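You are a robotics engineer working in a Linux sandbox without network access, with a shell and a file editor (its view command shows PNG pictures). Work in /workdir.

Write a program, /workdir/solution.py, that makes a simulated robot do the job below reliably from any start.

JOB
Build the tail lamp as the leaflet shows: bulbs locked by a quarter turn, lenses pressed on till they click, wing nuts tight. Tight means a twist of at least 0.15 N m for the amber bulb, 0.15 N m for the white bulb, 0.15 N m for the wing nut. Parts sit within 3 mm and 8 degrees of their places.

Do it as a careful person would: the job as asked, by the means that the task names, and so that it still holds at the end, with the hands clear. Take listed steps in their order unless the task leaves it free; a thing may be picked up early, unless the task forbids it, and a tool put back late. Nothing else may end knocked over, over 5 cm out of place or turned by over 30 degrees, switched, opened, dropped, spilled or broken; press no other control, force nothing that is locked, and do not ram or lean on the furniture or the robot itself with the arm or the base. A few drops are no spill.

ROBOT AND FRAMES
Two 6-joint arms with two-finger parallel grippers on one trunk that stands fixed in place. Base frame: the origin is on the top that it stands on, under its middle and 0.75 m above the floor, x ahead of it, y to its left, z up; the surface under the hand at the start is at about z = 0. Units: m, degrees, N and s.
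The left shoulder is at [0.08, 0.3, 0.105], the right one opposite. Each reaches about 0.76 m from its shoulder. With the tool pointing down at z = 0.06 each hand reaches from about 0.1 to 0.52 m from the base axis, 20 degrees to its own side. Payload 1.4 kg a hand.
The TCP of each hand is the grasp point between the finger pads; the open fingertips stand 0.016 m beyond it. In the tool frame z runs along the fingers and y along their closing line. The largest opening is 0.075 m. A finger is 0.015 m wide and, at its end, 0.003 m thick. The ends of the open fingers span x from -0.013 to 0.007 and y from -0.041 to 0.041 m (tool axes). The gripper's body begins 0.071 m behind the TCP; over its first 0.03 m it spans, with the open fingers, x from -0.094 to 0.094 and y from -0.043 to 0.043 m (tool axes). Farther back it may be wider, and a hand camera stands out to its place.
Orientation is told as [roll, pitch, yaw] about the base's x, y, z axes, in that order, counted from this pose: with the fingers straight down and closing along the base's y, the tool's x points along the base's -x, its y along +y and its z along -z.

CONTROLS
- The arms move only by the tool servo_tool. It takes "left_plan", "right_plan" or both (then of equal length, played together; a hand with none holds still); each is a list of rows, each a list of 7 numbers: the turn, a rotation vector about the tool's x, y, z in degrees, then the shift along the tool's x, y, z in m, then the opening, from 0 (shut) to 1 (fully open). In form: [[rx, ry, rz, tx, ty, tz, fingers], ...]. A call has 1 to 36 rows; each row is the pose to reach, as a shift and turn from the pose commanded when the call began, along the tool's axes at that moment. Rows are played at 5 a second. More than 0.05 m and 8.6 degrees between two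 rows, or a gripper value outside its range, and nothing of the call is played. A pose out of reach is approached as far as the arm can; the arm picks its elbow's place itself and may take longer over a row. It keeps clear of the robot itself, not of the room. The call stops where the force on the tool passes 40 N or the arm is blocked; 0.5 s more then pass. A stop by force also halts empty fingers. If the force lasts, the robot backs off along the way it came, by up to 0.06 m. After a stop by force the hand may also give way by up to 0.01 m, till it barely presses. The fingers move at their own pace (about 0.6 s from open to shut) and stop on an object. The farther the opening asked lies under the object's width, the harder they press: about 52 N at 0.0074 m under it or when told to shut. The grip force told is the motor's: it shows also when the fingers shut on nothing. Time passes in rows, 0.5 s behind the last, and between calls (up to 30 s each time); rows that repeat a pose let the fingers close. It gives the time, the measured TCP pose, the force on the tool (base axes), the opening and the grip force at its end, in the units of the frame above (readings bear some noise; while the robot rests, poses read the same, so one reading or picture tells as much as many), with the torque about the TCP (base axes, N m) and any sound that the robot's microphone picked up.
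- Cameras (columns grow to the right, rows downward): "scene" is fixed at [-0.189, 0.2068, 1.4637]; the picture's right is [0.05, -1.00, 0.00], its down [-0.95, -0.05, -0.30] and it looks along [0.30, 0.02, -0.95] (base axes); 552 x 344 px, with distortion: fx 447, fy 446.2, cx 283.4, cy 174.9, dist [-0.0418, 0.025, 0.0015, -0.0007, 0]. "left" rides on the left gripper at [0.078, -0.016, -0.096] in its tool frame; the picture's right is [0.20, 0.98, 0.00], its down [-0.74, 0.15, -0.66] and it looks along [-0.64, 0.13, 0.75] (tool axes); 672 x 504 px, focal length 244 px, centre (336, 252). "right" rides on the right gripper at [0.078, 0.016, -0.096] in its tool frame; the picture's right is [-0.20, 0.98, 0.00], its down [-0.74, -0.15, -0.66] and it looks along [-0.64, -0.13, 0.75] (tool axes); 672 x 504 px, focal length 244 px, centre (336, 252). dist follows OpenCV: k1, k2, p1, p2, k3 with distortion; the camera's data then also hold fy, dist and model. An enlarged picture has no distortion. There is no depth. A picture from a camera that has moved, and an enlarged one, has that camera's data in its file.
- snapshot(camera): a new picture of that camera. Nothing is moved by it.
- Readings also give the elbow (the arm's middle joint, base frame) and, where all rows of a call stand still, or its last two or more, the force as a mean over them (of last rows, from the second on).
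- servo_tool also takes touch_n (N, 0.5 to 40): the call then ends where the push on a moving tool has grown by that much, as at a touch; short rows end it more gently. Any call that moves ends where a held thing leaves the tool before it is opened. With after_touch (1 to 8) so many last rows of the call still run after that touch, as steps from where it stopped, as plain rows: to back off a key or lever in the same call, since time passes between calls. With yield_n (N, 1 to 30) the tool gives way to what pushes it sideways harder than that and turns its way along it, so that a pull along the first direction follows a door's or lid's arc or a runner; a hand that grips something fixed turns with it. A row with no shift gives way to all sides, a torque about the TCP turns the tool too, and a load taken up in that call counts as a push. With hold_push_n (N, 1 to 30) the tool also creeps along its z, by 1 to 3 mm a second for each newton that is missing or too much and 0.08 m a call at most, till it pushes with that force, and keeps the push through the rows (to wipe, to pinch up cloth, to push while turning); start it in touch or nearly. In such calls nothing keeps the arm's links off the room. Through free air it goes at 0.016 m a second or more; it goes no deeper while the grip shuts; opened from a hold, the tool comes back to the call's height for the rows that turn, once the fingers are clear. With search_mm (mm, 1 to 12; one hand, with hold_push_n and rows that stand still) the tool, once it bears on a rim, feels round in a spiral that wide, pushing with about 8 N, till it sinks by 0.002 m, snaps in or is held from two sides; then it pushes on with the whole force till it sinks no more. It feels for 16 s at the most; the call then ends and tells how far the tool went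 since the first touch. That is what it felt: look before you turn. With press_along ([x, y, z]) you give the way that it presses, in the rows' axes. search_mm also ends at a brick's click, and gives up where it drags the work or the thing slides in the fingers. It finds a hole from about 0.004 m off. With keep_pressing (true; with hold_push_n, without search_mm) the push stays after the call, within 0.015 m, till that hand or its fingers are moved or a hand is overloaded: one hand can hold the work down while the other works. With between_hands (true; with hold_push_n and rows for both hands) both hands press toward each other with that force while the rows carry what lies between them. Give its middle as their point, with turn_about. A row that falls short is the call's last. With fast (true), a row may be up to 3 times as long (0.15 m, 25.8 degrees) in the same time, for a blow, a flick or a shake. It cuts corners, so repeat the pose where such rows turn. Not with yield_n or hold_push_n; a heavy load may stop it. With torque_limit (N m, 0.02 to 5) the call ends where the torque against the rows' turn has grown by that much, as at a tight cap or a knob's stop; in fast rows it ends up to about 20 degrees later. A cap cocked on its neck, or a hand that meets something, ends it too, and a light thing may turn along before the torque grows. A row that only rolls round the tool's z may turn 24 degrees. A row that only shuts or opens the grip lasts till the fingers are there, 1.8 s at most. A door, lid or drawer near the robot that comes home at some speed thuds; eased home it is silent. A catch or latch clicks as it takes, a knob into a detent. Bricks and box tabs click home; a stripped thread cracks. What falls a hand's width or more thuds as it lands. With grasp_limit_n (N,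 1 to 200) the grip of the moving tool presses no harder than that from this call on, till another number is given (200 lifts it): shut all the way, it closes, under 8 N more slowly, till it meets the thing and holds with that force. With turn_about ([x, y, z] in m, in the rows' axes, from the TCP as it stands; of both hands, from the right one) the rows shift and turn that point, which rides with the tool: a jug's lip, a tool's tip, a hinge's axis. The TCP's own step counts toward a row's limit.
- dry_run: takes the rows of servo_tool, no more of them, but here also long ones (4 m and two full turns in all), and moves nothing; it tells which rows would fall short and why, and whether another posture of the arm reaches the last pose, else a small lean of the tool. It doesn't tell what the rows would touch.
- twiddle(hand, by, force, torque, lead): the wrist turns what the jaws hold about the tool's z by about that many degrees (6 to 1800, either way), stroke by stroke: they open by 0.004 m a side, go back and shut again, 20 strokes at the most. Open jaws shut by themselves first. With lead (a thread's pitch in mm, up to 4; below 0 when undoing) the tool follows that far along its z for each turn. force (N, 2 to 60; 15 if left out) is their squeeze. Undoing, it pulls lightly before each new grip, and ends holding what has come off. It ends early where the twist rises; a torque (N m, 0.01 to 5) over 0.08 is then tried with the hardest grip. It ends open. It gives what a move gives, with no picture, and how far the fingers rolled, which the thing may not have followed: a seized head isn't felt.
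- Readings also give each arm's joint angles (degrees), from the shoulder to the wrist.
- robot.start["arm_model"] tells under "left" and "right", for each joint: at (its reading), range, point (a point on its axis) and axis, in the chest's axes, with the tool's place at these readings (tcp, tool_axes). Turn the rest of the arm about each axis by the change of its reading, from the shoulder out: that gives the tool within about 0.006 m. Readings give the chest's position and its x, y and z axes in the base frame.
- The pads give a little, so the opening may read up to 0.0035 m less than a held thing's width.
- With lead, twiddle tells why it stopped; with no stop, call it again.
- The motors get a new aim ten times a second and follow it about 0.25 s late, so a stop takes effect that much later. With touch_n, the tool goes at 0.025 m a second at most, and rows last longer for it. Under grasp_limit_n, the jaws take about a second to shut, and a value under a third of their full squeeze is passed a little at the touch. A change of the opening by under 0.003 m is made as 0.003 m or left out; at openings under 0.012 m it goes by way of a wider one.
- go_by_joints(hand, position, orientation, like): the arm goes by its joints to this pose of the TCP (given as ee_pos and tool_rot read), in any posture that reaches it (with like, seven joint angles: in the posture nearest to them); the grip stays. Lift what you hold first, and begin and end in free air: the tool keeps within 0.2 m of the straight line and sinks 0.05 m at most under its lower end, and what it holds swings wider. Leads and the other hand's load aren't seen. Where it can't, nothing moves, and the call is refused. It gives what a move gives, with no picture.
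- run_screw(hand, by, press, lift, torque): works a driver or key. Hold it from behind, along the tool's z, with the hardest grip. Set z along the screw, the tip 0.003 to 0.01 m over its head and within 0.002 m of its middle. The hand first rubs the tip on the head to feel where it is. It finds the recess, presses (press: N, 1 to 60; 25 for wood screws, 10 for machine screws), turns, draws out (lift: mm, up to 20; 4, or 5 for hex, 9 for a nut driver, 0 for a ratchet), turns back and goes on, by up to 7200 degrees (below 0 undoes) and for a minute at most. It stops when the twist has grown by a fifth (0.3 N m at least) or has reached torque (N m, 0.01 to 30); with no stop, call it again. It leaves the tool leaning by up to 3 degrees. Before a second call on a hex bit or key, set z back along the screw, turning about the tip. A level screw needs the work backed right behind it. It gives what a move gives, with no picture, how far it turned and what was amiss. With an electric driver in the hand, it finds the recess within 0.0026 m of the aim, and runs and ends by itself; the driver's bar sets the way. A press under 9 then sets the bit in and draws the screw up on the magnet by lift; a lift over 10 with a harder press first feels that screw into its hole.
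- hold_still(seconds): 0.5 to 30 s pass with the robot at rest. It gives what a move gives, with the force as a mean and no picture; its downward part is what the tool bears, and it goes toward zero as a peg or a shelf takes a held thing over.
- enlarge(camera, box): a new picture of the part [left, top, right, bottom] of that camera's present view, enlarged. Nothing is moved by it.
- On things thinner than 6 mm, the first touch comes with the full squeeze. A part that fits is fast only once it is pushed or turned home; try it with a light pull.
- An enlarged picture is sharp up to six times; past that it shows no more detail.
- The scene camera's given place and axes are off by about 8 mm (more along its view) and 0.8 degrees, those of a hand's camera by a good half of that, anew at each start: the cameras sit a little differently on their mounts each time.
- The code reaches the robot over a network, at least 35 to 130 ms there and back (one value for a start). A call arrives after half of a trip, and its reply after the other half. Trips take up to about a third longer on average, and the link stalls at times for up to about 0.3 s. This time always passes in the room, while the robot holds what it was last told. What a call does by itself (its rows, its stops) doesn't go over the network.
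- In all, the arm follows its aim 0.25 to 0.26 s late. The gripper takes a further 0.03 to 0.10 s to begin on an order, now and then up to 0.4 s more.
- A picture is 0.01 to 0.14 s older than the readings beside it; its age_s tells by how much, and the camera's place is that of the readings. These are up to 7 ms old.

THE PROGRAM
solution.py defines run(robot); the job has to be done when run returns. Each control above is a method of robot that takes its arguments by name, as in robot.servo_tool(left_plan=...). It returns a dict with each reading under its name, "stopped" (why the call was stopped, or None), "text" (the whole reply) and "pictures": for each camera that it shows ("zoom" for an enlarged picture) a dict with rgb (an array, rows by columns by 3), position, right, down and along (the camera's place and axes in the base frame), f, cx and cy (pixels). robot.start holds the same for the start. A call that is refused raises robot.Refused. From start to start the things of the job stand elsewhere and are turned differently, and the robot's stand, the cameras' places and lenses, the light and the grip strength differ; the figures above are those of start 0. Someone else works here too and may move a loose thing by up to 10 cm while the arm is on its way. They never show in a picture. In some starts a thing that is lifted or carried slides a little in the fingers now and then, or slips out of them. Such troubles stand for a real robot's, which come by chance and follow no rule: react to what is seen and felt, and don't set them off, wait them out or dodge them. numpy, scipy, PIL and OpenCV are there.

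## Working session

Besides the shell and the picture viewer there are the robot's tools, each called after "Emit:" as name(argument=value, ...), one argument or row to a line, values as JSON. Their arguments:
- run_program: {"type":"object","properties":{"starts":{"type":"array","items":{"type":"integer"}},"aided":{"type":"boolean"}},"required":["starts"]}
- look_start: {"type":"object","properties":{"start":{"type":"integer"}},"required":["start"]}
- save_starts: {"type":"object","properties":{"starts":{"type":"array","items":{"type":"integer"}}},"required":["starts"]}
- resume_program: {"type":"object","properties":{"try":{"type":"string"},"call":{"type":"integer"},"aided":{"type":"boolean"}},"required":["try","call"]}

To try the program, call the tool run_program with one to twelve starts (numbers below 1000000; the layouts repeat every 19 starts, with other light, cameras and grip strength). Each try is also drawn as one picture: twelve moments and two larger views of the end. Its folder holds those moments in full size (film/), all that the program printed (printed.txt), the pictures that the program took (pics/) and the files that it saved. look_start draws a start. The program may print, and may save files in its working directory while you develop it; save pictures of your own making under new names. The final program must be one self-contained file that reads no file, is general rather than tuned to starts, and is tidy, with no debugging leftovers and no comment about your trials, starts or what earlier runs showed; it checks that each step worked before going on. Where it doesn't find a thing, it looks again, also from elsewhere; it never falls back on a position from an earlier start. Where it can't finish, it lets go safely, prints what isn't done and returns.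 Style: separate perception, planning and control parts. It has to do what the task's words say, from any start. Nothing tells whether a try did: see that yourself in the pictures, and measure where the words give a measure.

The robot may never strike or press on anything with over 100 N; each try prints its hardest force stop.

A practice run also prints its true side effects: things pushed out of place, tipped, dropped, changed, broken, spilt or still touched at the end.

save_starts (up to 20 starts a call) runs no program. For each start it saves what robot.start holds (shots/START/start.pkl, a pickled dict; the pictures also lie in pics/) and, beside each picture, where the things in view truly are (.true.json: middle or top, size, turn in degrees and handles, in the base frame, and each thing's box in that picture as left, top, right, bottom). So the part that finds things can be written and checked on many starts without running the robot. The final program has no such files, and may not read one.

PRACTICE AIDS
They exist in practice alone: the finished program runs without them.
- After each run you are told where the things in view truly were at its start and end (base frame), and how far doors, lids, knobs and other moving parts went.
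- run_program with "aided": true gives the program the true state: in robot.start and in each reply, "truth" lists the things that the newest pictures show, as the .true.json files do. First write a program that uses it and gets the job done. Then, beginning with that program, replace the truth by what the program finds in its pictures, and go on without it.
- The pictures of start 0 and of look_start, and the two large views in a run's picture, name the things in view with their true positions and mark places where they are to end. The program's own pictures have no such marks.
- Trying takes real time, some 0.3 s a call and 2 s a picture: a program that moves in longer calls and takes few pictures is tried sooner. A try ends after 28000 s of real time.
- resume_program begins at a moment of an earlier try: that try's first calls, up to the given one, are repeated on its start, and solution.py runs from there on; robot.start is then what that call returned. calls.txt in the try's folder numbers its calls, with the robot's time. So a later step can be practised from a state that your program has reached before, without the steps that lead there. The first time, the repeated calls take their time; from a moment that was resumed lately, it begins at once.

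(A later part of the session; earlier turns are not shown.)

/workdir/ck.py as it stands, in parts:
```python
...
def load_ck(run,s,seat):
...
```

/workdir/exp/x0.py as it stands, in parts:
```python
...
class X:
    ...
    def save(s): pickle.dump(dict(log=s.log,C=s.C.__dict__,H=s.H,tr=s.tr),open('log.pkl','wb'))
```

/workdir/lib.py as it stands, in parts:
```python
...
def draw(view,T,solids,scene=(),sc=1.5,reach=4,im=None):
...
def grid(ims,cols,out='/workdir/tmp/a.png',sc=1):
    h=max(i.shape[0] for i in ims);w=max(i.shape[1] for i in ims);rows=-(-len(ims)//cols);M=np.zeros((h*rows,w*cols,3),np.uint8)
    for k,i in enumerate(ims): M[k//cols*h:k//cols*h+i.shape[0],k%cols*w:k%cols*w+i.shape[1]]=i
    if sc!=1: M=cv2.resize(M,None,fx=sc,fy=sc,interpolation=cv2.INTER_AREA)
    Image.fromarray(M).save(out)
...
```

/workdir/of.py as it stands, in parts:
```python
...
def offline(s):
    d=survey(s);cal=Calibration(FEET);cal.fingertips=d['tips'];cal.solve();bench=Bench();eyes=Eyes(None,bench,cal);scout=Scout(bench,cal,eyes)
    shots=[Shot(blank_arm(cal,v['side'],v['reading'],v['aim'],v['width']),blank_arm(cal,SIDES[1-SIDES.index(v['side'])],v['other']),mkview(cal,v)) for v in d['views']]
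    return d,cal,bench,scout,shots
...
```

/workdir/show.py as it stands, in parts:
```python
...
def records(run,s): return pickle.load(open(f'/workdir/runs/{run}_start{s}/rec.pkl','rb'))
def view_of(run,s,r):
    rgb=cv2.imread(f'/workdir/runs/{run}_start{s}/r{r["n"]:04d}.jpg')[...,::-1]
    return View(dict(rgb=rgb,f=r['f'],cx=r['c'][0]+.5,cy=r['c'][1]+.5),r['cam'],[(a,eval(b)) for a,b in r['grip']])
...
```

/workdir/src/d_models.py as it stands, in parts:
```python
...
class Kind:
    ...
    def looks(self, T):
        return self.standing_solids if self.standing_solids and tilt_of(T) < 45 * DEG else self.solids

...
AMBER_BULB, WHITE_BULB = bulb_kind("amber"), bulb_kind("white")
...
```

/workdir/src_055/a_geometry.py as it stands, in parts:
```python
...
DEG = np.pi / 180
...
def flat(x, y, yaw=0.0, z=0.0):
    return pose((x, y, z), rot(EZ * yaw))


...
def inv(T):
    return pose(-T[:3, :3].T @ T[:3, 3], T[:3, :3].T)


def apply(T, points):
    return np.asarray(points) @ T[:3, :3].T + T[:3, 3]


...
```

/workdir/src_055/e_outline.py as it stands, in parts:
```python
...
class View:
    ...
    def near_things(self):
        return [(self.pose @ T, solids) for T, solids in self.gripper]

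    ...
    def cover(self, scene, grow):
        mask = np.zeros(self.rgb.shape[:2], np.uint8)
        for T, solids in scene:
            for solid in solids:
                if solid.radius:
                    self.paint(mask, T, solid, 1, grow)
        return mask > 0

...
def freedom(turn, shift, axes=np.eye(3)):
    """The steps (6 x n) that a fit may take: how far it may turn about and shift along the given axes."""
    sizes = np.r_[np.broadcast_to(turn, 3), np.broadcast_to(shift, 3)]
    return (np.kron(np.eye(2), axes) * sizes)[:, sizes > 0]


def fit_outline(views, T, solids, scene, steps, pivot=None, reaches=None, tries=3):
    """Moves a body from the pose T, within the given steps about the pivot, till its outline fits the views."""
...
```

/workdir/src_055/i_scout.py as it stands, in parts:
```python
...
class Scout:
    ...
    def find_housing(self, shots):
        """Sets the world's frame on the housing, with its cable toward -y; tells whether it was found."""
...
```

View /workdir/tmp/a.png

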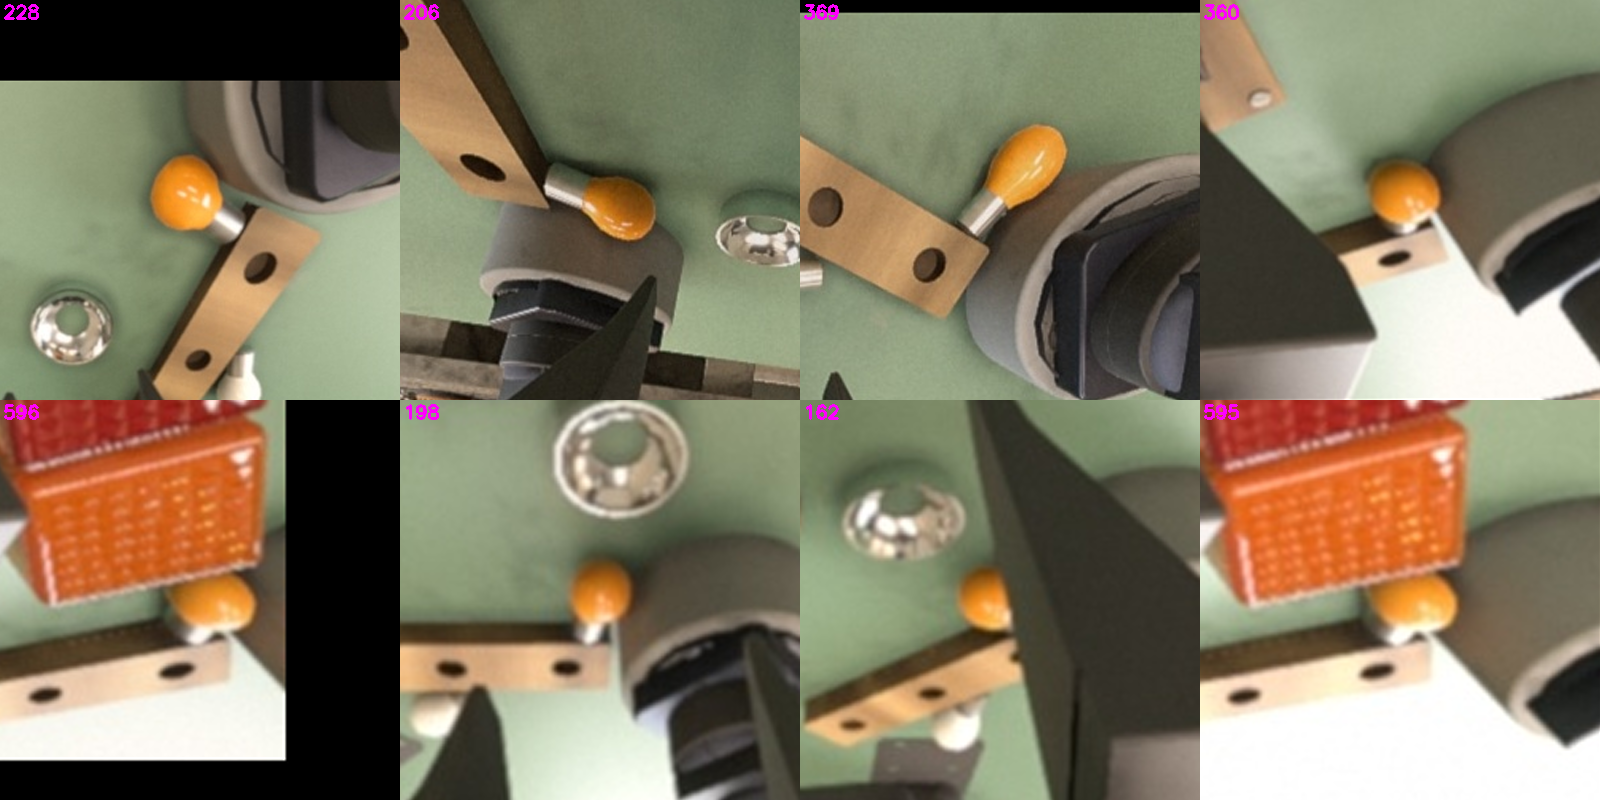

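```bash
cd /workdir && ls runs/*_start56/*.pkl runs/*_start94/*.pkl; cat exp/rs.py; cat t29.py; grep -n "TRUNK\|FOOT_\|SHOULDER_FENCE" src/d_models.py src/c_solids.py src/b_kinematics.py; cat src/h_charts.py
```

```text
runs/040_start56/rec.pkl
runs/046_start56/rec.pkl
runs/052_start56/rec.pkl
runs/052_start56/survey.pkl
runs/053_start56/rec.pkl
runs/053_start94/rec.pkl
runs/054_start56/rec.pkl
runs/054_start94/rec.pkl
def experiment(job):
    ts=Scout.take_stock
    def take_stock(s,shots):
        V=[dict(side=h.arm.side,reading=h.arm.reading,aim=h.arm.aim,width=h.arm.width,other=h.other.reading,jpg=cv2.imencode('.jpg',h.view.rgb,[1,96])[1],f=h.view.focal,cx=h.view.centre[0]+.5,cy=h.view.centre[1]+.5,truth=[]) for h in shots]
        pickle.dump(dict(tips=job.calibration.fingertips,truth=[],views=V),open('survey.pkl','wb'));ts(s,shots)
    Scout.take_stock=take_stock
    job.survey();dump(job,'seat0');print('SURVEYED',[k.name for k in job.scout.missing()])
from of import *
ims=[]
for s in map(int,sys.argv[1:]) if sys.argv[1:] else ALL:
    d,cal,bench,scout,shots=offline(s);t=time.time();ok=scout.find_housing(shots);t1=time.time();H=truth_housing(d['truth'])
    log=[];c0=scout.confirm
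    def cf(S,th): r=c0(S,th);log.append((th,r));return r
    scout.confirm=cf;BR=[];b0=Sight.bare_round
    def br(*a): r=b0(*a);BR.append(round(float(r),2));return r
    Sight.bare_round=br;scout.take_stock(shots);tr=things_from_truth(d['truth'],H);save_layout(s,cal,bench)
    err=[min([norm((t.middle-th.middle)[:2]) for t in tr if t.kind is th.kind] or [0])*1e3 for th in bench.things if th.kind.grasps]
    print(s,ok,len(cal.sightings),(difference(cal.base,inv(H))*K6)[2:5],'t',round(t1-t),round(time.time()-t1),'missing',[k.name for k in scout.missing()],'err',np.round(err).astype(int))
    print('    weak',[(th.kind.name,round(float(r),2)) for th,r in log if th in bench.things and r<.75],'false',[(th.kind.name,round(float(r),2)) for th,r in log if th not in bench.things and r>.4],flush=True)
    Sight.bare_round=b0;print('    bare',sorted(BR)[:4]);ims.append(plot(cal,bench))
import os;grid(ims,3,os.environ.get("O","/workdir/tmp/a.png"))
src/d_models.py:81:TRUNK_BLOCK = post(0.052, -0.02, 0.7, x=-0.012)
src/d_models.py:82:FOOT_BLOCKS = [block(0.04, 0.102, -0.02, 0.002), post(0.04, 0, 0.07), post(0.062, 0.055, 0.15)]
src/d_models.py:84:TRUNK_FENCE, FOOT_FENCE, SHOULDER_FENCE = post(0.035, -0.05, 0.04), block(0.016, 0.086, -0.05, 0.046), post(0.04, 0.075, 0.135)


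# ======================================================================================
# Perception: finding things by their colours in wide pictures
# ======================================================================================

# Each tint's shade against the table's: the mean and the spread of the three measures, and how unusual it is.
TINTS = {
    "table": ((0, 0, -0.03), (0.07, 0.04, 0.12), 0.0), "dark": ((0.41, 0.12, -0.3), (0.12, 0.06, 0.1), 0.5),
    "grey": ((0.32, 0.1, -0.04), (0.09, 0.05, 0.07), 0.5), "white": ((0.29, 0.12, 0.1), (0.08, 0.06, 0.04), 0.5),
    "wood": ((0.69, -0.15, -0.08), (0.1, 0.08, 0.1), 0.5), "amber": ((1.3, -0.7, -0.1), (0.3, 0.3, 0.12), 1.5),
    "yellow": ((0.52, -0.75, 0.05), (0.12, 0.2, 0.08), 1.5), "red": ((2.4, 0, -0.38), (0.55, 0.1, 0.12), 1.5),
    "other": ((0, 0, 0), (9, 9, 9), 7.0),
}
# How much each tint speaks for a material.
SUPPORT = {
    "table": {"table": 1}, "dark": {"dark": 1}, "brass": {"dark": 1, "wood": 1, "yellow": 1}, "wood": {"wood": 1},
    "yellow": {"yellow": 1}, "amber": {"amber": 1, "yellow": 0.5, "wood": 0.2}, "red": {"red": 1},
    "white": {"white": 1, "grey": 0.5}, "rubber": {"grey": 1, "white": 0.7},
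    "steel": {"grey": 1, "white": 1, "dark": 0.6}, "frosted": {"grey": 1, "white": 1},
    "paper": {"white": 1, "grey": 1, "wood": 0.6, "dark": 0.6, "amber": 0.6, "yellow": 0.6, "red": 0.6},
}
SUPPORT = np.array([[SUPPORT.get(material, {}).get(tint, 0) for tint in TINTS] for material in COLOURS], np.float32)


def table_shade(views):
    """The shade of the table in one camera's pictures: the commonest greenish one below it."""
    shades = np.vstack([shade(view.rgb[::8, ::8])[steepness(view)[::8, ::8] > 0.6] for view in views])
    green = shades[(shades[:, 0] < -0.02) & (shades[:, 1] < -0.08) & (shades[:, 2] > 1.65)]
    return np.median(green if len(green) > 100 else shades, 0)


def steepness(view):
    """For each pixel, the sine of the angle by which it looks down."""
    x, y = ((np.arange(size, dtype=np.float32) - centre) / view.focal for size, centre in zip(view.size, view.centre))
    right, down, along = view.pose[2, :3].astype(np.float32)
    return -(right * x + down * y[:, None] + along) / np.sqrt(1 + x ** 2 + y[:, None] ** 2)


class Sight:
    """A wide picture as tints, with the weight of each pixel and the height below which known things hide it."""

    def __init__(self, view, table, robot):
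        self.view = view
        offset = shade(cv2.GaussianBlur(np.float32(view.rgb), (3, 3), 0.6)) - table
        misfit = [(((offset - np.float32(mean)) / np.float32(spread)) ** 2).sum(-1) / 2 + unusual
                  for mean, spread, unusual in TINTS.values()]
        self.tints = np.argmin(misfit, 0).astype(np.uint8)
        self.weight = np.float32(steepness(view) - 0.35).clip(0) * ~view.cover(robot + view.near_things(), 6)
        self.unexplained = self.hidden = None

    def merit(self, T, solids, scene):
        """How much of a body's outline the picture shows well."""
        columns, rows = np.round(Outline(self.view, T, solids, scene, 4).pixels).astype(int).T
        return self.weight[rows, columns].sum()

    def bare_round(self, T, solids, scene, pixels):
        """The share of bare table in a ring round a body, so many pixels wide, where nothing known is in the way."""
        inner, outer = (self.view.cover([(T, solids)], grow) for grow in (pixels // 2, pixels // 2 + pixels))
        ring = outer & ~inner & (self.weight > 0) & ~self.view.cover(scene, pixels)
        return ((self.tints[ring] == 0).sum() + 5) / (ring.sum() + 5)

    def explain(self, scene):
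        """Lets what known things account for pass as bare table."""
        self.unexplained, self.hidden = self.tints.copy(), np.full(self.tints.shape, -1, np.float32)
        solids = [(apply(T, solid.points)[:, 2].max(), T, solid) for T, some in scene for solid in some if solid.radius]
        accounted = np.zeros(self.tints.shape, np.uint8)
        for top, T, solid in sorted(solids, key=lambda entry: entry[0]):
            self.view.paint(self.hidden, T, solid, top, 3)
            self.view.paint(accounted, T, solid, solid.material, 3)
        self.unexplained[SUPPORT[accounted, self.tints] > 0.4] = 0

    def lay_on(self, origin, cell, shape):
        """Tints and weights on a level grid."""
        view = self.view
        lens = np.array([(view.focal, 0, view.centre[0]), (0, view.focal, view.centre[1]), (0, 0, 1)])
        mapping = lens @ view.pose[:3, :3].T @ np.c_[EY * cell, EX * cell, origin - view.pose[:3, 3]]
        tints, weight, hidden = (cv2.warpPerspective(image, mapping, shape[::-1],
                                                     flags=cv2.INTER_NEAREST | cv2.WARP_INVERSE_MAP)
                                 for image in (self.unexplained, self.weight, self.hidden))
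        return tints, weight * (hidden < origin[2] + 0.002)


def pattern(T, solids, cell, count=200):
    """Points on the lower part of a body as seen from above, and round it: x, y, z, material and weight."""
    points = np.vstack([apply(T, solid.points) for solid in solids])
    margin = 4 * cell
    xs, ys = (np.arange(low - margin, high + margin, cell / 2) for low, high in zip(points.min(0), points.max(0)[:2]))
    grid = np.stack(np.meshgrid(xs, ys, indexing="ij"), -1)
    eye = EZ * 20
    rays = (np.c_[grid.reshape(-1, 2), np.zeros(grid[..., 0].size)] - eye) @ T[:3, :3]
    solids = [solid for solid in solids if solid.radius]
    depths = np.array([solid.depth_along(apply(inv(T), eye), rays) for solid in solids]).reshape(-1, *grid.shape[:2])
    materials = np.array([solid.material for solid in solids])[depths.argmin(0)]
    heights = eye[2] * (1 - depths.min(0))
    inside = np.isfinite(heights)
    away, nearest = distance_transform_edt(~inside, cell / 2, return_indices=True)
    table = np.dstack([grid, heights[tuple(nearest)], materials[tuple(nearest)]])
    low = table[..., 2] < 0.07
    rows, random = [], np.random.default_rng(0)
    for where, sign in ((inside, 1), ((away > 1.2 * cell) & (away < margin), -1)):
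        chosen = random.permutation(table[where & low])[:count]
        rows.append(np.c_[chosen, np.full(len(chosen), sign / len(chosen))])
    return np.vstack(rows)


class Chart:
    """What some sights show of a stretch of the table: at each height, the share of each tint in each cell."""

    def __init__(self, sights, scene, corners, cell, margin=0.0):
        self.sights, self.cell, self.layers = sights, cell, {}
        self.low = np.min(corners, 0) - margin
        self.shape = tuple(np.ceil((np.max(corners, 0) + margin - self.low) / cell).astype(int) + 1)
        self.within = np.zeros(self.shape, np.uint8)
        cv2.fillConvexPoly(self.within, np.round((corners - self.low)[:, ::-1] / cell).astype(np.int32), 1)
        for sight in sights:
            sight.explain(scene)

    def layer(self, height):
        if height not in self.layers:
            votes = np.zeros((len(TINTS), self.shape[0] * self.shape[1]), np.float32)
            for sight in self.sights:
                tints, weight = sight.lay_on(np.r_[self.low, height], self.cell, self.shape)
                votes[tints.ravel(), np.arange(tints.size)] += weight.ravel()
            self.layers[height] = (votes / (votes.sum(0) + 0.02)).reshape(-1, *self.shape)
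        return self.layers[height]

    def table_top(self):
        """The corners of the table, as far as it was seen."""
        bare = cv2.erode((self.layer(0.0)[0] > 0.6).astype(np.uint8) * self.within, np.ones((5, 5), np.uint8))
        cells = np.argwhere(bare)
        if len(cells) < 100:
            raise Trouble("the table was not seen")
        return self.low + self.cell * cells[ConvexHull(cells, qhull_options="QJ").vertices]

    def support(self, height, material, inside):
        """How much speaks for a material in each cell; round a thing, how much speaks against its ending there."""
        tints = SUPPORT[material] if inside else (SUPPORT[material] + 1 - SUPPORT[MATERIAL["table"]]) / 2
        return np.tensordot(tints, self.layer(height), 1)

    def match(self, solids, rest, yaws):
        """How well a body matches at best, in the given rest and turned by one of the yaws, and its pose there."""
        points = pattern(rest, solids, self.cell)
        pad, level = int(norm(points[:, :2]).max() / self.cell) + 2, 2 * self.cell
        keys = [(round(z / level) * level, int(material), weight > 0) for z, material, weight in points[:, 2:]]
        support = {key: np.pad(self.support(*key), pad) for key in set(keys)}
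        best = (-1.0, rest)
        for yaw in yaws:
            total = self.within.astype(np.float32) * 2 - 2
            cells = np.round(apply(flat(0, 0, yaw), points[:, :3])[:, :2] / self.cell).astype(int) + pad
            for (i, j), key, weight in zip(cells, keys, points[:, 4]):
                cv2.scaleAdd(support[key][i:i + self.shape[0], j:j + self.shape[1]], weight, total, total)
            if total.max() > best[0]:
                at = self.low + self.cell * np.array(np.unravel_index(total.argmax(), self.shape))
                best = (float(total.max()), flat(*at, yaw) @ rest)
        return best

    def find(self, kind):
        """The best match of a kind in any of its rests."""
        matches = []
        for rest in kind.rests:
            period = kind.period(rest)
            yaws = np.linspace(0, period, int(period * (kind.reach + 0.01) / (2 * self.cell)) + 1, endpoint=False)
            matches.append(self.match(kind.front or kind.looks(rest), rest, yaws))
        return max(matches, key=lambda match: match[0])
```

```bash
cd /workdir && cat of.py; sed -n 60,100p src/d_models.py; cat runs/052_start56/printed.txt | tail -3
```

```text
"""offline job from a recorded survey"""
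from sv import *
class NoRobot: start=None
def blank_arm(cal,side,reading,aim=None,width=.075):
    a=Arm.__new__(Arm);a.side,a.calibration,a.reading,a.aim,a.width,a.opening,a.load,a.correction=side,cal,reading,reading if aim is None else aim,width,width,None,np.eye(4);return a
def offline(s):
    d=survey(s);cal=Calibration(FEET);cal.fingertips=d['tips'];cal.solve();bench=Bench();eyes=Eyes(None,bench,cal);scout=Scout(bench,cal,eyes)
    shots=[Shot(blank_arm(cal,v['side'],v['reading'],v['aim'],v['width']),blank_arm(cal,SIDES[1-SIDES.index(v['side'])],v['other']),mkview(cal,v)) for v in d['views']]
    return d,cal,bench,scout,shots
KN={k.name:k for k in STOCK+[LAMP]}
def save_layout(s,cal,bench): pickle.dump(dict(cal=cal.__dict__,things=[(t.kind.name,t.pose) for t in bench.things],top=bench.top,clutter=[(type(c).__name__,c.__dict__) for c in bench.clutter]),open(f'/workdir/tmp/lay{s}.pkl','wb'))
def load_layout(s):
    d=pickle.load(open(f'/workdir/tmp/lay{s}.pkl','rb'));cal=Calibration(FEET);cal.__dict__.update(d['cal']);bench=Bench();bench.things+=[Thing(KN[n],T) for n,T in d['things'][1:]];bench.top=d['top']
    for n,v in d['clutter']:
        c=globals()[n].__new__(globals()[n]);c.__dict__.update(v);bench.clutter.append(c)
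    arms={k:blank_arm(cal,k,perch(0,.17,.195,15*DEG)) for k in SIDES};return cal,bench,arms
def plot(cal,bench,c=.003,extra=()):
    xs,ys=np.arange(.45,-.42,-c),np.arange(.62,-.8,-c);im=np.full((len(xs),len(ys),3),235,np.uint8)
    def lay(blocks,z,col):
        P=np.stack(np.broadcast_arrays(xs[:,None],ys[None],z),-1)
        if blocks: im[np.min([b.distance(P) for b in blocks],0)<.0015]=col
    for z,col in((.01,(190,190,255)),(.04,(130,130,255)),(.1,(70,70,200)),(.5,(0,0,90))): lay(bench.clutter,z,col)
    lay(cal.fixed_blocks(),.005,(0,0,0))
    for t in bench.things:
        for so in t.kind.looks(t.pose):
            if so.radius:
                p=apply(t.pose,so.points);cv2.fillConvexPoly(im,np.round(cv2.convexHull(np.c_[(.62-p[:,1])/c,(.45-p[:,0])/c].astype(np.float32))).astype(np.int32),[int(v*.85) for v in list(COLOURS.values())[so.material]])
    for p in extra: cv2.circle(im,(int((.62-p[1])/c),int((.45-p[0])/c)),2,(255,0,255),-1)
    return im
         *(Solid(rod(a, b, 0.0024), "dark", False) for a, b in zip(CABLE_WAY, CABLE_WAY[1:]))]
HOUSING = [
    *CABLE,
    Solid(bevelled(0.0477, 0.1498, 0, BOARD_TOP), "wood"),
    Solid(bevelled(0.0197, 0.1418, BOARD_TOP, FLOOR), "dark"),
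    Solid(bevelled(0.0327, 0.0947, BOARD_TOP, FLOOR), "dark"),
    *(Solid([(side * (0.032 - inset), y, z) for inset, z in WALL_CUT for y in (-0.094, 0.094)], "dark")
      for side in (-1, 1)),
    *(Solid([(x, side * (0.094 - inset), z) for inset, z in WALL_CUT for x in (-0.032, 0.032)], "dark")
      for side in (-1, 1)),
    *(Solid(lathe([(0.01, FLOOR), (0.01, SOCKET_TOP)], y=y), "brass") for y in SOCKETS),
    *(Rim(0.01, SOCKET_TOP, (0.7, 0), y) for y in SOCKETS), *(Rim(0.0079, 0.045, (-0.7, 0.7), y) for y in SOCKETS),
    *(Solid(lathe([(0.0029, FLOOR), (0.0029, 0.0437), (0.002, STUD_TOP)], y=y, sides=12), "brass") for y in STUDS),
]
HOUSING_BLOCKS = [
    block(0.048, 0.15, -0.02, BOARD_TOP), block(0.02, 0.142, 0, FLOOR), block(0.033, 0.095, 0, FLOOR),
    *(block(0.0015, 0.094, 0, WALL_TOP, x=x) for x in (-0.0305, 0.0305)),
    *(block(0.032, 0.0015, 0, WALL_TOP, y=y) for y in (-0.0925, 0.0925)),
    *(post(0.01, 0, SOCKET_TOP, y=y) for y in SOCKETS), *(post(0.003, 0, STUD_TOP, y=y) for y in STUDS),
    block(0.008, 0.012, 0, 0.011, 0.07, -0.147), *(beam(a, b, 0.003) for a, b in zip(CABLE_WAY, CABLE_WAY[1:])),
]
TRUNK_BLOCK = post(0.052, -0.02, 0.7, x=-0.012)
FOOT_BLOCKS = [block(0.04, 0.102, -0.02, 0.002), post(0.04, 0, 0.07), post(0.062, 0.055, 0.15)]
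# What the robot by itself keeps the guarded balls of a hand off.
TRUNK_FENCE, FOOT_FENCE, SHOULDER_FENCE = post(0.035, -0.05, 0.04), block(0.016, 0.086, -0.05, 0.046), post(0.04, 0.075, 0.135)


def arm_blocks(arm, joints=None):
    T, points, _ = chain(arm.joints if joints is None else joints)
    points, tool = apply(arm.foot, points), arm.foot @ T
    return [beam(a, b, 0.05) for a, b in zip(points[1:4], points[2:5])] + [
        Block(tool @ pose((-0.005, 0, -0.09)), (0.11, 0.07, 0.11), 0.03)]


def tool_axes(yaw, lean=0.0):
    """Fingers down, turned by yaw, then leant about the closing line; a positive lean lowers the camera."""
    return rot(EZ * yaw) @ TOOL_DOWN @ rot(EY * -lean)


@dataclass
class Grasp:
SURVEYED ['amber bulb']
```

```bash
cd /workdir && cat > t96.py <<'EOF'
from show import *
from ck import load_ck
run,s='054','94'
cal,bench,arms,pl=load_ck(run,s,4)
R=records(run,s)
def V(n):
    r=[r for r in R if r['n']==n][-1];return view_of(run,s,r),r
views=[V(n)[0] for n in (228,206,369,198)]
B=cal.base
best=None
for yaw in range(-75,-15,10):
  for dx in (-.015,-.008,0):
    T=B@flat(0.055+dx,0.031,yaw*DEG)@AMBER_BULB.rests[0]
    f=[fit_outline([v],T,AMBER_BULB.looks(T),[],freedom((0,0,.15),(.005,.005,0)),apply(T,AMBER_BULB.middle)) for v in views[:3]]
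    sc=sum(x.evidence for x in f)
    if best is None or sc>best[0]: best=(sc,f)
for f in best[1]: print(f.score,np.round(apply(inv(B)@f.pose,AMBER_BULB.middle)*1e3,1),np.round((inv(B)@f.pose)[:3,2],2))
T=best[1][0].pose;np.save('tmp/amber94.npy',T)
ims=[]
for v in views:
    im=np.ascontiguousarray(v.rgb.astype(np.uint8))
    def ring(x,y,z,r,col):
        a=np.linspace(0,2*np.pi,60);P=apply(B,np.c_[x+r*np.cos(a),y+r*np.sin(a),np.full(60,z)]);l=apply(inv(v.pose),P)
        if l[:,2].min()>.01:
            for p in l[:,:2]/l[:,2:]*v.focal+v.centre: cv2.circle(im,tuple(np.round(p).astype(int).tolist()),1,col,-1)
    ring(-.012,0,0,.052,(255,0,255));ring(-.012,0,.03,.052,(0,0,255));ring(-.012,0,.1,.052,(255,0,0))
    draw(v,T,AMBER_BULB.looks(T),[],1,im=im);ims.append(im)
grid(ims,2)
EOF
python3 t96.py
```

```text
0.9791666666666666 [41.9 32.8 11.3] [ 0.56 -0.81  0.17]
0.6470588235294118 [44.6 34.4 11.3] [ 0.31 -0.94  0.17]
0.7619047619047619 [46.7 29.8 11.3] [ 0.5  -0.85  0.17]
```

View /workdir/tmp/a.png

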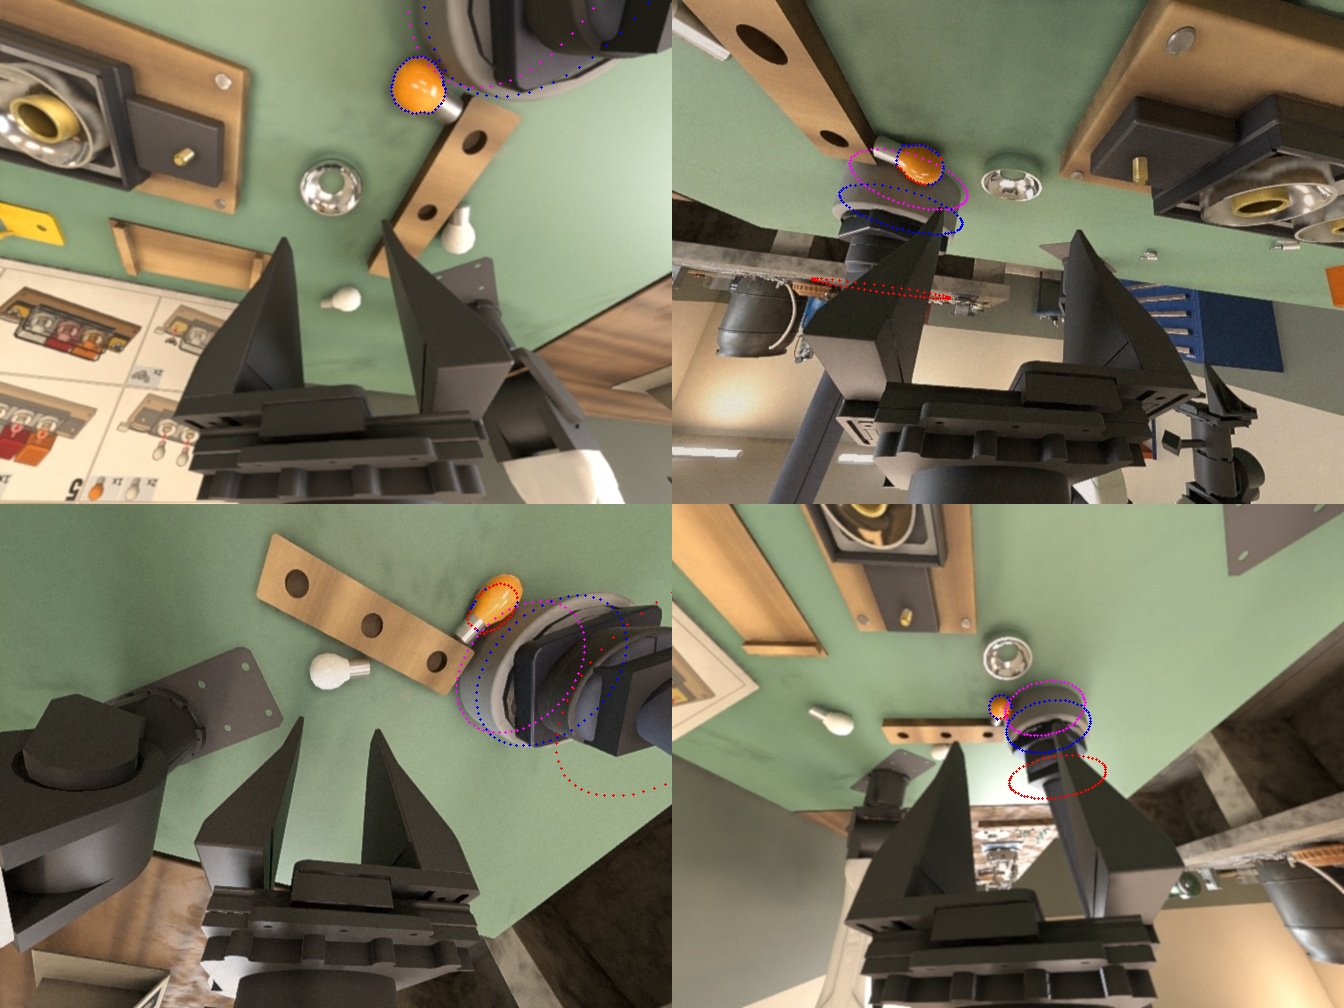

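```bash
cd /workdir && cat lib.py | head -30; cat t52.py | head -40; sed -n 1,134p src/c_solids.py
```

```text
import glob,pickle,json,time,sys
for _f in sorted(glob.glob('/workdir/src/*.py')): exec(compile(open(_f).read(),_f,'exec'))
from dev import start,truth,loadpic
from PIL import Image
np.set_printoptions(precision=2,suppress=True,linewidth=170)
K6=np.array([57.3]*3+[1e3]*3)
def draw(view,T,solids,scene=(),sc=1.5,reach=4,im=None):
    if im is None: im=cv2.resize(view.rgb.astype(np.uint8),None,fx=sc,fy=sc,interpolation=cv2.INTER_CUBIC)
    o=Outline(view,T,solids,scene,4)
    if len(o.points):
        d,w=o.edges(reach)
        for p,e,t in zip(o.pixels,d,w):
            q=(p+.5)*sc-.5
            cv2.circle(im,(int(q[0]*4),int(q[1]*4)),4,(0,0,255) if t>.3 and abs(e)<1.5 else (255,0,0),-1,shift=2)
    return im
def grid(ims,cols,out='/workdir/tmp/a.png',sc=1):
    h=max(i.shape[0] for i in ims);w=max(i.shape[1] for i in ims);rows=-(-len(ims)//cols);M=np.zeros((h*rows,w*cols,3),np.uint8)
    for k,i in enumerate(ims): M[k//cols*h:k//cols*h+i.shape[0],k%cols*w:k%cols*w+i.shape[1]]=i
    if sc!=1: M=cv2.resize(M,None,fx=sc,fy=sc,interpolation=cv2.INTER_AREA)
    Image.fromarray(M).save(out)
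def truth_housing(tr):
    s=[o for o in tr if o['name']=='lens seal'][0]
    return flat(*s['centre'][:2],np.radians(s['yaw']+90))@pose((-.125,-.115,0))
def scatter(x,y,c,title='',size=(500,400)):
    im=np.full((size[1],size[0],3),255,np.uint8);x,y,c=map(np.asarray,(x,y,c))
    def ax(v,n):
        lo,hi=v.min(),v.max();st=10**np.floor(np.log10((hi-lo)/2.5));st*=5 if (hi-lo)/st>15 else 2 if (hi-lo)/st>8 else 1
        return (lambda u:(35+(u-lo)/(hi-lo)*(n-50))),np.arange(np.ceil(lo/st)*st,hi,st)
    fx,tx=ax(x,size[0]);fy,ty=ax(y,size[1]);H=size[1]
    for t in tx: cv2.line(im,(int(fx(t)),0),(int(fx(t)),H),(220,)*3);cv2.putText(im,f'{t:g}',(int(fx(t))-10,H-5),0,.4,0)
from t50 import *
from scipy.optimize import least_squares
def parts(X):
    c,r,p,a=balls(X);sh=np.linspace(0,1,7)[:,None]
    fore=p[:,2:3]+sh*(p[:,3:4]-p[:,2:3])
    extra=np.concatenate([fore,p[:,4:5],p[:,4:5]+.045*a[:,4:5]],1)
    own=np.array([Space.leeway(type('S',(),dict(guarded=guarded_balls('left' if x[6]>0 else 'right',x[7]),offset=0,ride=staticmethod(Space.ride)))(),x[None,:6])[0] for x in X])
    oth=block(0.016, 0.086, -0.05, 0.046).distance(np.concatenate([c,extra],1)-X[:,None,8:11]*(1,-1,1))
    return np.concatenate([c,extra],1),r,own,oth
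def dists(x,P):
    c,r,own,oth=P;R=np.c_[r,np.tile(np.r_[[x[7]]*6,x[8],x[9],x[10]],(len(r),1))]
    A=np.array([x[2],0,x[3]]);U=unit(np.array([x[4],0,1]));s=np.maximum((c-A)@U,0)
    mast=norm(c-A-s[...,None]*U)-x[5]
    foot=post(x[0],-.05,x[1],x=x[6]).distance(c)
    return np.stack([mast,foot,oth],-1)-R[...,None]
PB,PO=parts(B),parts(OK);keep=PB[2]>.012;print(keep.sum());PB=tuple(v[keep] for v in PB)
x=np.array([.03,.05,0,.05,-.3,.01,0,.06,.06,.06,.06]);x0=x.copy()
for tau in(.003,.0005):
    def f(x):
        sm=lambda d:(lambda m:m-tau*np.log(np.exp(-(d-m[:,None,None])/tau).sum((1,2))))(d.min((1,2)))
        return np.r_[sm(dists(x,PB))/.003,np.minimum(sm(dists(x,PO)),0)/.003,(x-x0)/.1]
    x=least_squares(f,x,loss='soft_l1',max_nfev=40).x;d=dists(x,PB);r=d.min((1,2))
    print(tau,np.percentile(r,[0,1,5,25,50,75,95,99,100])*1e3)
print(x*1e3);k=d.reshape(len(d),-1).argmin(1);print(np.bincount(k,minlength=d[0].size).reshape(d[0].shape).T)
Bk=B[keep]
for j in np.argsort(-r)[:14]: print(np.round(Bk[j,:6]/DEG),Bk[j,6:8],round(r[j]*1e3,1),k[j]//3,k[j]%3,np.round((chain(Bk[j,:6])[0][:3,3]+Bk[j,8:])*1e3))


# ======================================================================================
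# Solids: convex pieces for the pictures, blocks and balls for keeping clear
# ======================================================================================

COLOURS = {
    "table": (125, 160, 125), "wood": (175, 130, 85), "dark": (72, 66, 66), "brass": (125, 100, 40),
    "yellow": (235, 190, 50), "white": (230, 225, 210), "amber": (230, 125, 25), "red": (160, 25, 25),
    "rubber": (175, 172, 165), "steel": (190, 185, 175), "finger": (58, 56, 54), "paper": (235, 222, 200),
    "frosted": (160, 180, 155), "unknown": (128, 128, 128),
}
MATERIAL = {name: index for index, name in enumerate(COLOURS)}
VARIED = [MATERIAL[name] for name in ("brass", "steel", "paper", "unknown")]


class Solid:
    """The convex hull of some points. Only the outlines of traced solids are sought in pictures."""

    def __init__(self, points, material, traced=True):
        hull = ConvexHull(points)
        self.points = np.asarray(points, float)
        self.planes = np.unique(np.round(hull.equations, 6), axis=0).astype(np.float32)
        self.centre = (self.points.min(0) + self.points.max(0)) / 2
        self.radius = norm(self.points - self.centre).max()
        self.material, self.traced = MATERIAL[material], traced

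    def depth_along(self, origin, rays):
        """Where each ray enters the solid, in lengths of the ray; infinite for a miss."""
        height = self.planes[:, :3] @ origin + self.planes[:, 3]
        slope = rays @ self.planes[:, :3].T
        at = -height / np.where(np.abs(slope) < 1e-9, 1e-9, slope)
        enter = np.where(slope <= -1e-9, at, -np.inf).max(1)
        leave = np.where(slope > -1e-9, at, np.inf).min(1)
        return np.where((enter < leave) & (enter > 0), enter, np.inf)


class Rim:
    """A round edge of a shiny part. It hides nothing, and shows where its face (outward, upward) is toward the eye."""

    radius, material, traced = 0.0, MATERIAL["steel"], True

    def __init__(self, radius, height, face=(0, 1), y=0.0):
        self.points = lathe([(radius, height)], y=y, sides=48)
        self.centre = self.points.mean(0)
        self.faces = face[0] * unit(self.points - self.centre) + face[1] * EZ


def prism(outline, low, high):
    return np.array([(x, y, z) for z in (low, high) for x, y in outline])


def slab(half_x, half_y, low, high, x=0.0, y=0.0, corner=0.0):
    turns = np.array([0, 30, 60, 90] if corner else [0]) * DEG
    return prism([(x + i * (half_x - corner + corner * np.cos(a)), y + j * (half_y - corner + corner * np.sin(a)))
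                  for i in (-1, 1) for j in (-1, 1) for a in turns], low, high)


def bevelled(half_x, half_y, low, high, bevel=MM):
    return np.vstack([slab(half_x, half_y - bevel, low + bevel, high - bevel),
                      slab(half_x - bevel, half_y, low + bevel, high - bevel),
                      slab(half_x - bevel, half_y - bevel, low, high)])


def lathe(profile, x=0.0, y=0.0, sides=24):
    """Rings of (radius, height) round an upright axis."""
    turns = np.arange(sides) * 2 * np.pi / sides
    ring = np.c_[np.cos(turns), np.sin(turns)] * (1 + (np.pi / sides) ** 2 / 3)
    return np.vstack([np.c_[ring * radius + (x, y), np.full(sides, z)] for radius, z in profile])


def frame_along(start, end):
    """A pose at start whose z points to end."""
    z = unit(np.subtract(end, start, dtype=float))
    x = unit(np.cross(EY if abs(z[1]) < 0.9 else EZ, z))
    return pose(start, np.c_[x, np.cross(z, x), z])


def rod(start, end, radius):
    length = norm(np.subtract(end, start))
    return apply(frame_along(start, end), lathe([(radius, 0), (radius, length)], sides=10))


@dataclass
class Block:
    """A box whose upright edges may be rounded, as far as to a cylinder."""
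    pose: np.ndarray
    half: tuple
    corner: float = 0.0

    def placed(self, T):
        return Block(T @ self.pose, self.half, self.corner)

    def solid(self):
        return Solid(apply(self.pose, slab(*self.half[:2], -self.half[2], self.half[2], corner=0.99 * self.corner)),
                     "unknown")

    def distance(self, points):
        beyond = np.abs((points - self.pose[:3, 3]) @ self.pose[:3, :3]) - self.half
        x, y = beyond[..., 0] + self.corner, beyond[..., 1] + self.corner
        aside = np.hypot(np.maximum(x, 0), np.maximum(y, 0)) + np.minimum(np.maximum(x, y), 0) - self.corner
        above = beyond[..., 2]
        return np.hypot(np.maximum(aside, 0), np.maximum(above, 0)) + np.minimum(np.maximum(aside, above), 0)


class Patch:
    """Cells of a grid on the table on which something of a certain height stands."""

    def __init__(self, cells, low, cell, height):
        self.aside, self.low, self.cell, self.height = distance_transform_edt(~cells, cell) - cell / 2, low, cell, height
        self.pose, self.half = np.eye(4), (10.0, 10.0, height)

    def distance(self, points):
        at = np.clip(np.round((points[..., :2] - self.low) / self.cell).astype(int), 0, np.array(self.aside.shape) - 1)
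        return np.hypot(np.maximum(self.aside[at[..., 0], at[..., 1]], 0), np.maximum(points[..., 2] - self.height, 0))


def block(half_x, half_y, low, high, x=0.0, y=0.0, corner=0.0):
    return Block(pose((x, y, (low + high) / 2)), (half_x, half_y, (high - low) / 2), corner)


def post(radius, low, high, x=0.0, y=0.0):
    return block(radius, radius, low, high, x, y, radius)


def beam(start, end, radius):
    half = norm(np.subtract(end, start)) / 2
    return Block(frame_along(start, end) @ pose(EZ * half), (radius, radius, half + radius / 2), radius)


def beads(start, end, radius, pitch):
    """Balls (x, y, z, radius) in a row."""
    count = int(np.ceil(norm(np.subtract(end, start)) / pitch)) + 1
    return np.c_[np.linspace(start, end, count), np.full(count, radius)]
```

```bash
cd /workdir && cat > t97.py <<'EOF'
from of import *
ims=[]
for s in map(int,sys.argv[1:]):
    d,cal,bench,scout,shots=offline(s);scout.find_housing(shots);B=cal.base;C=[]
    for h in shots:
        v=h.view;l=apply(inv(v.pose),apply(B,[(-.012,0,.03),(-.03,0,.14)]));uv=l[:,:2]/l[:,2:]*v.focal+v.centre
        if l[:,2].min()>.03: C.append((np.abs(uv-v.centre).max()+300*v.cover(v.near_things(),0)[tuple(np.clip(uv[0],0,(671,503)).astype(int)[::-1])],v))
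    for _,v in sorted(C,key=lambda e:e[0])[:2]:
        im=np.ascontiguousarray(v.rgb.astype(np.uint8))
        def ring(x,y,z,r,col):
            a=np.linspace(0,2*np.pi,60);P=apply(B,np.c_[x+r*np.cos(a),y+r*np.sin(a),np.full(60,z)]);l=apply(inv(v.pose),P)
            if l[:,2].min()>.01:
                for p in l[:,:2]/l[:,2:]*v.focal+v.centre: cv2.circle(im,tuple(np.round(p).astype(int).tolist()),0,col,-1)
        for z in (0,.036): ring(-.012,0,z,.052,(255,0,255))
        for z in (.07,.11,.15,.19): ring(-.012-.39*(z-.07),0,z,.035,(255,255,0))
        ims.append(im)
grid(ims,2)
EOF
python3 t97.py 56 0
```

```text
Traceback (most recent call last):
  File "/workdir/t97.py", line 7, in <module>
    if l[:,2].min()>.03: C.append((np.abs(uv-v.centre).max()+300*v.cover(v.near_things(),0)[tuple(np.clip(uv[0],0,(671,503)).astype(int)[::-1])],v))
                                                                 ~~~~~~~^^^^^^^^^^^^^^^^^^^
  File "/workdir/src/e_outline.py", line 89, in cover
    self.paint(mask, T, solid, 1, grow)
    ~~~~~~~~~~^^^^^^^^^^^^^^^^^^^^^^^^^
  File "/workdir/src/e_outline.py", line 82, in paint
    cv2.polylines(image, [hull], True, value, 2 * grow - 1)
    ~~~~~~~~~~~~~^^^^^^^^^^^^^^^^^^^^^^^^^^^^^^^^^^^^^^^^^^
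cv2.error: OpenCV(4.12.0) /io/opencv/modules/imgproc/src/drawing.cpp:2057: error: (-215:Assertion failed) pts && npts && ncontours >= 0 && 0 <= thickness && thickness <= MAX_THICKNESS && 0 <= shift && shift <= XY_SHIFT in function 'polylines'
```

View /workdir/tmp/a.png

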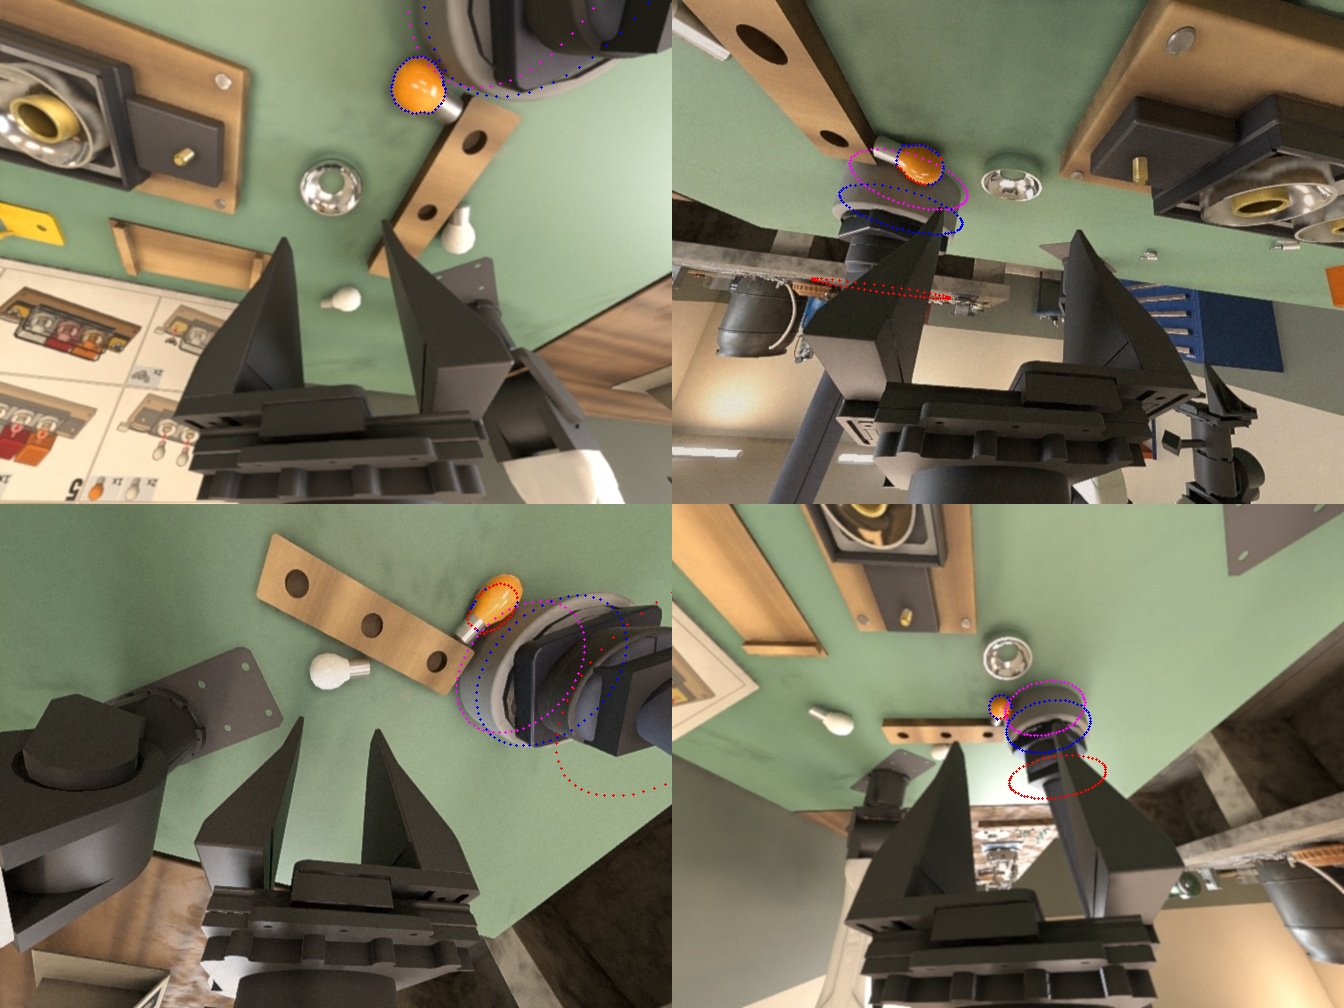

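```bash
cd /workdir && sed -i 's/v.near_things(),0)/v.near_things(),2)/' t97.py && python3 t97.py 56 0
```

```text
(no output)
```

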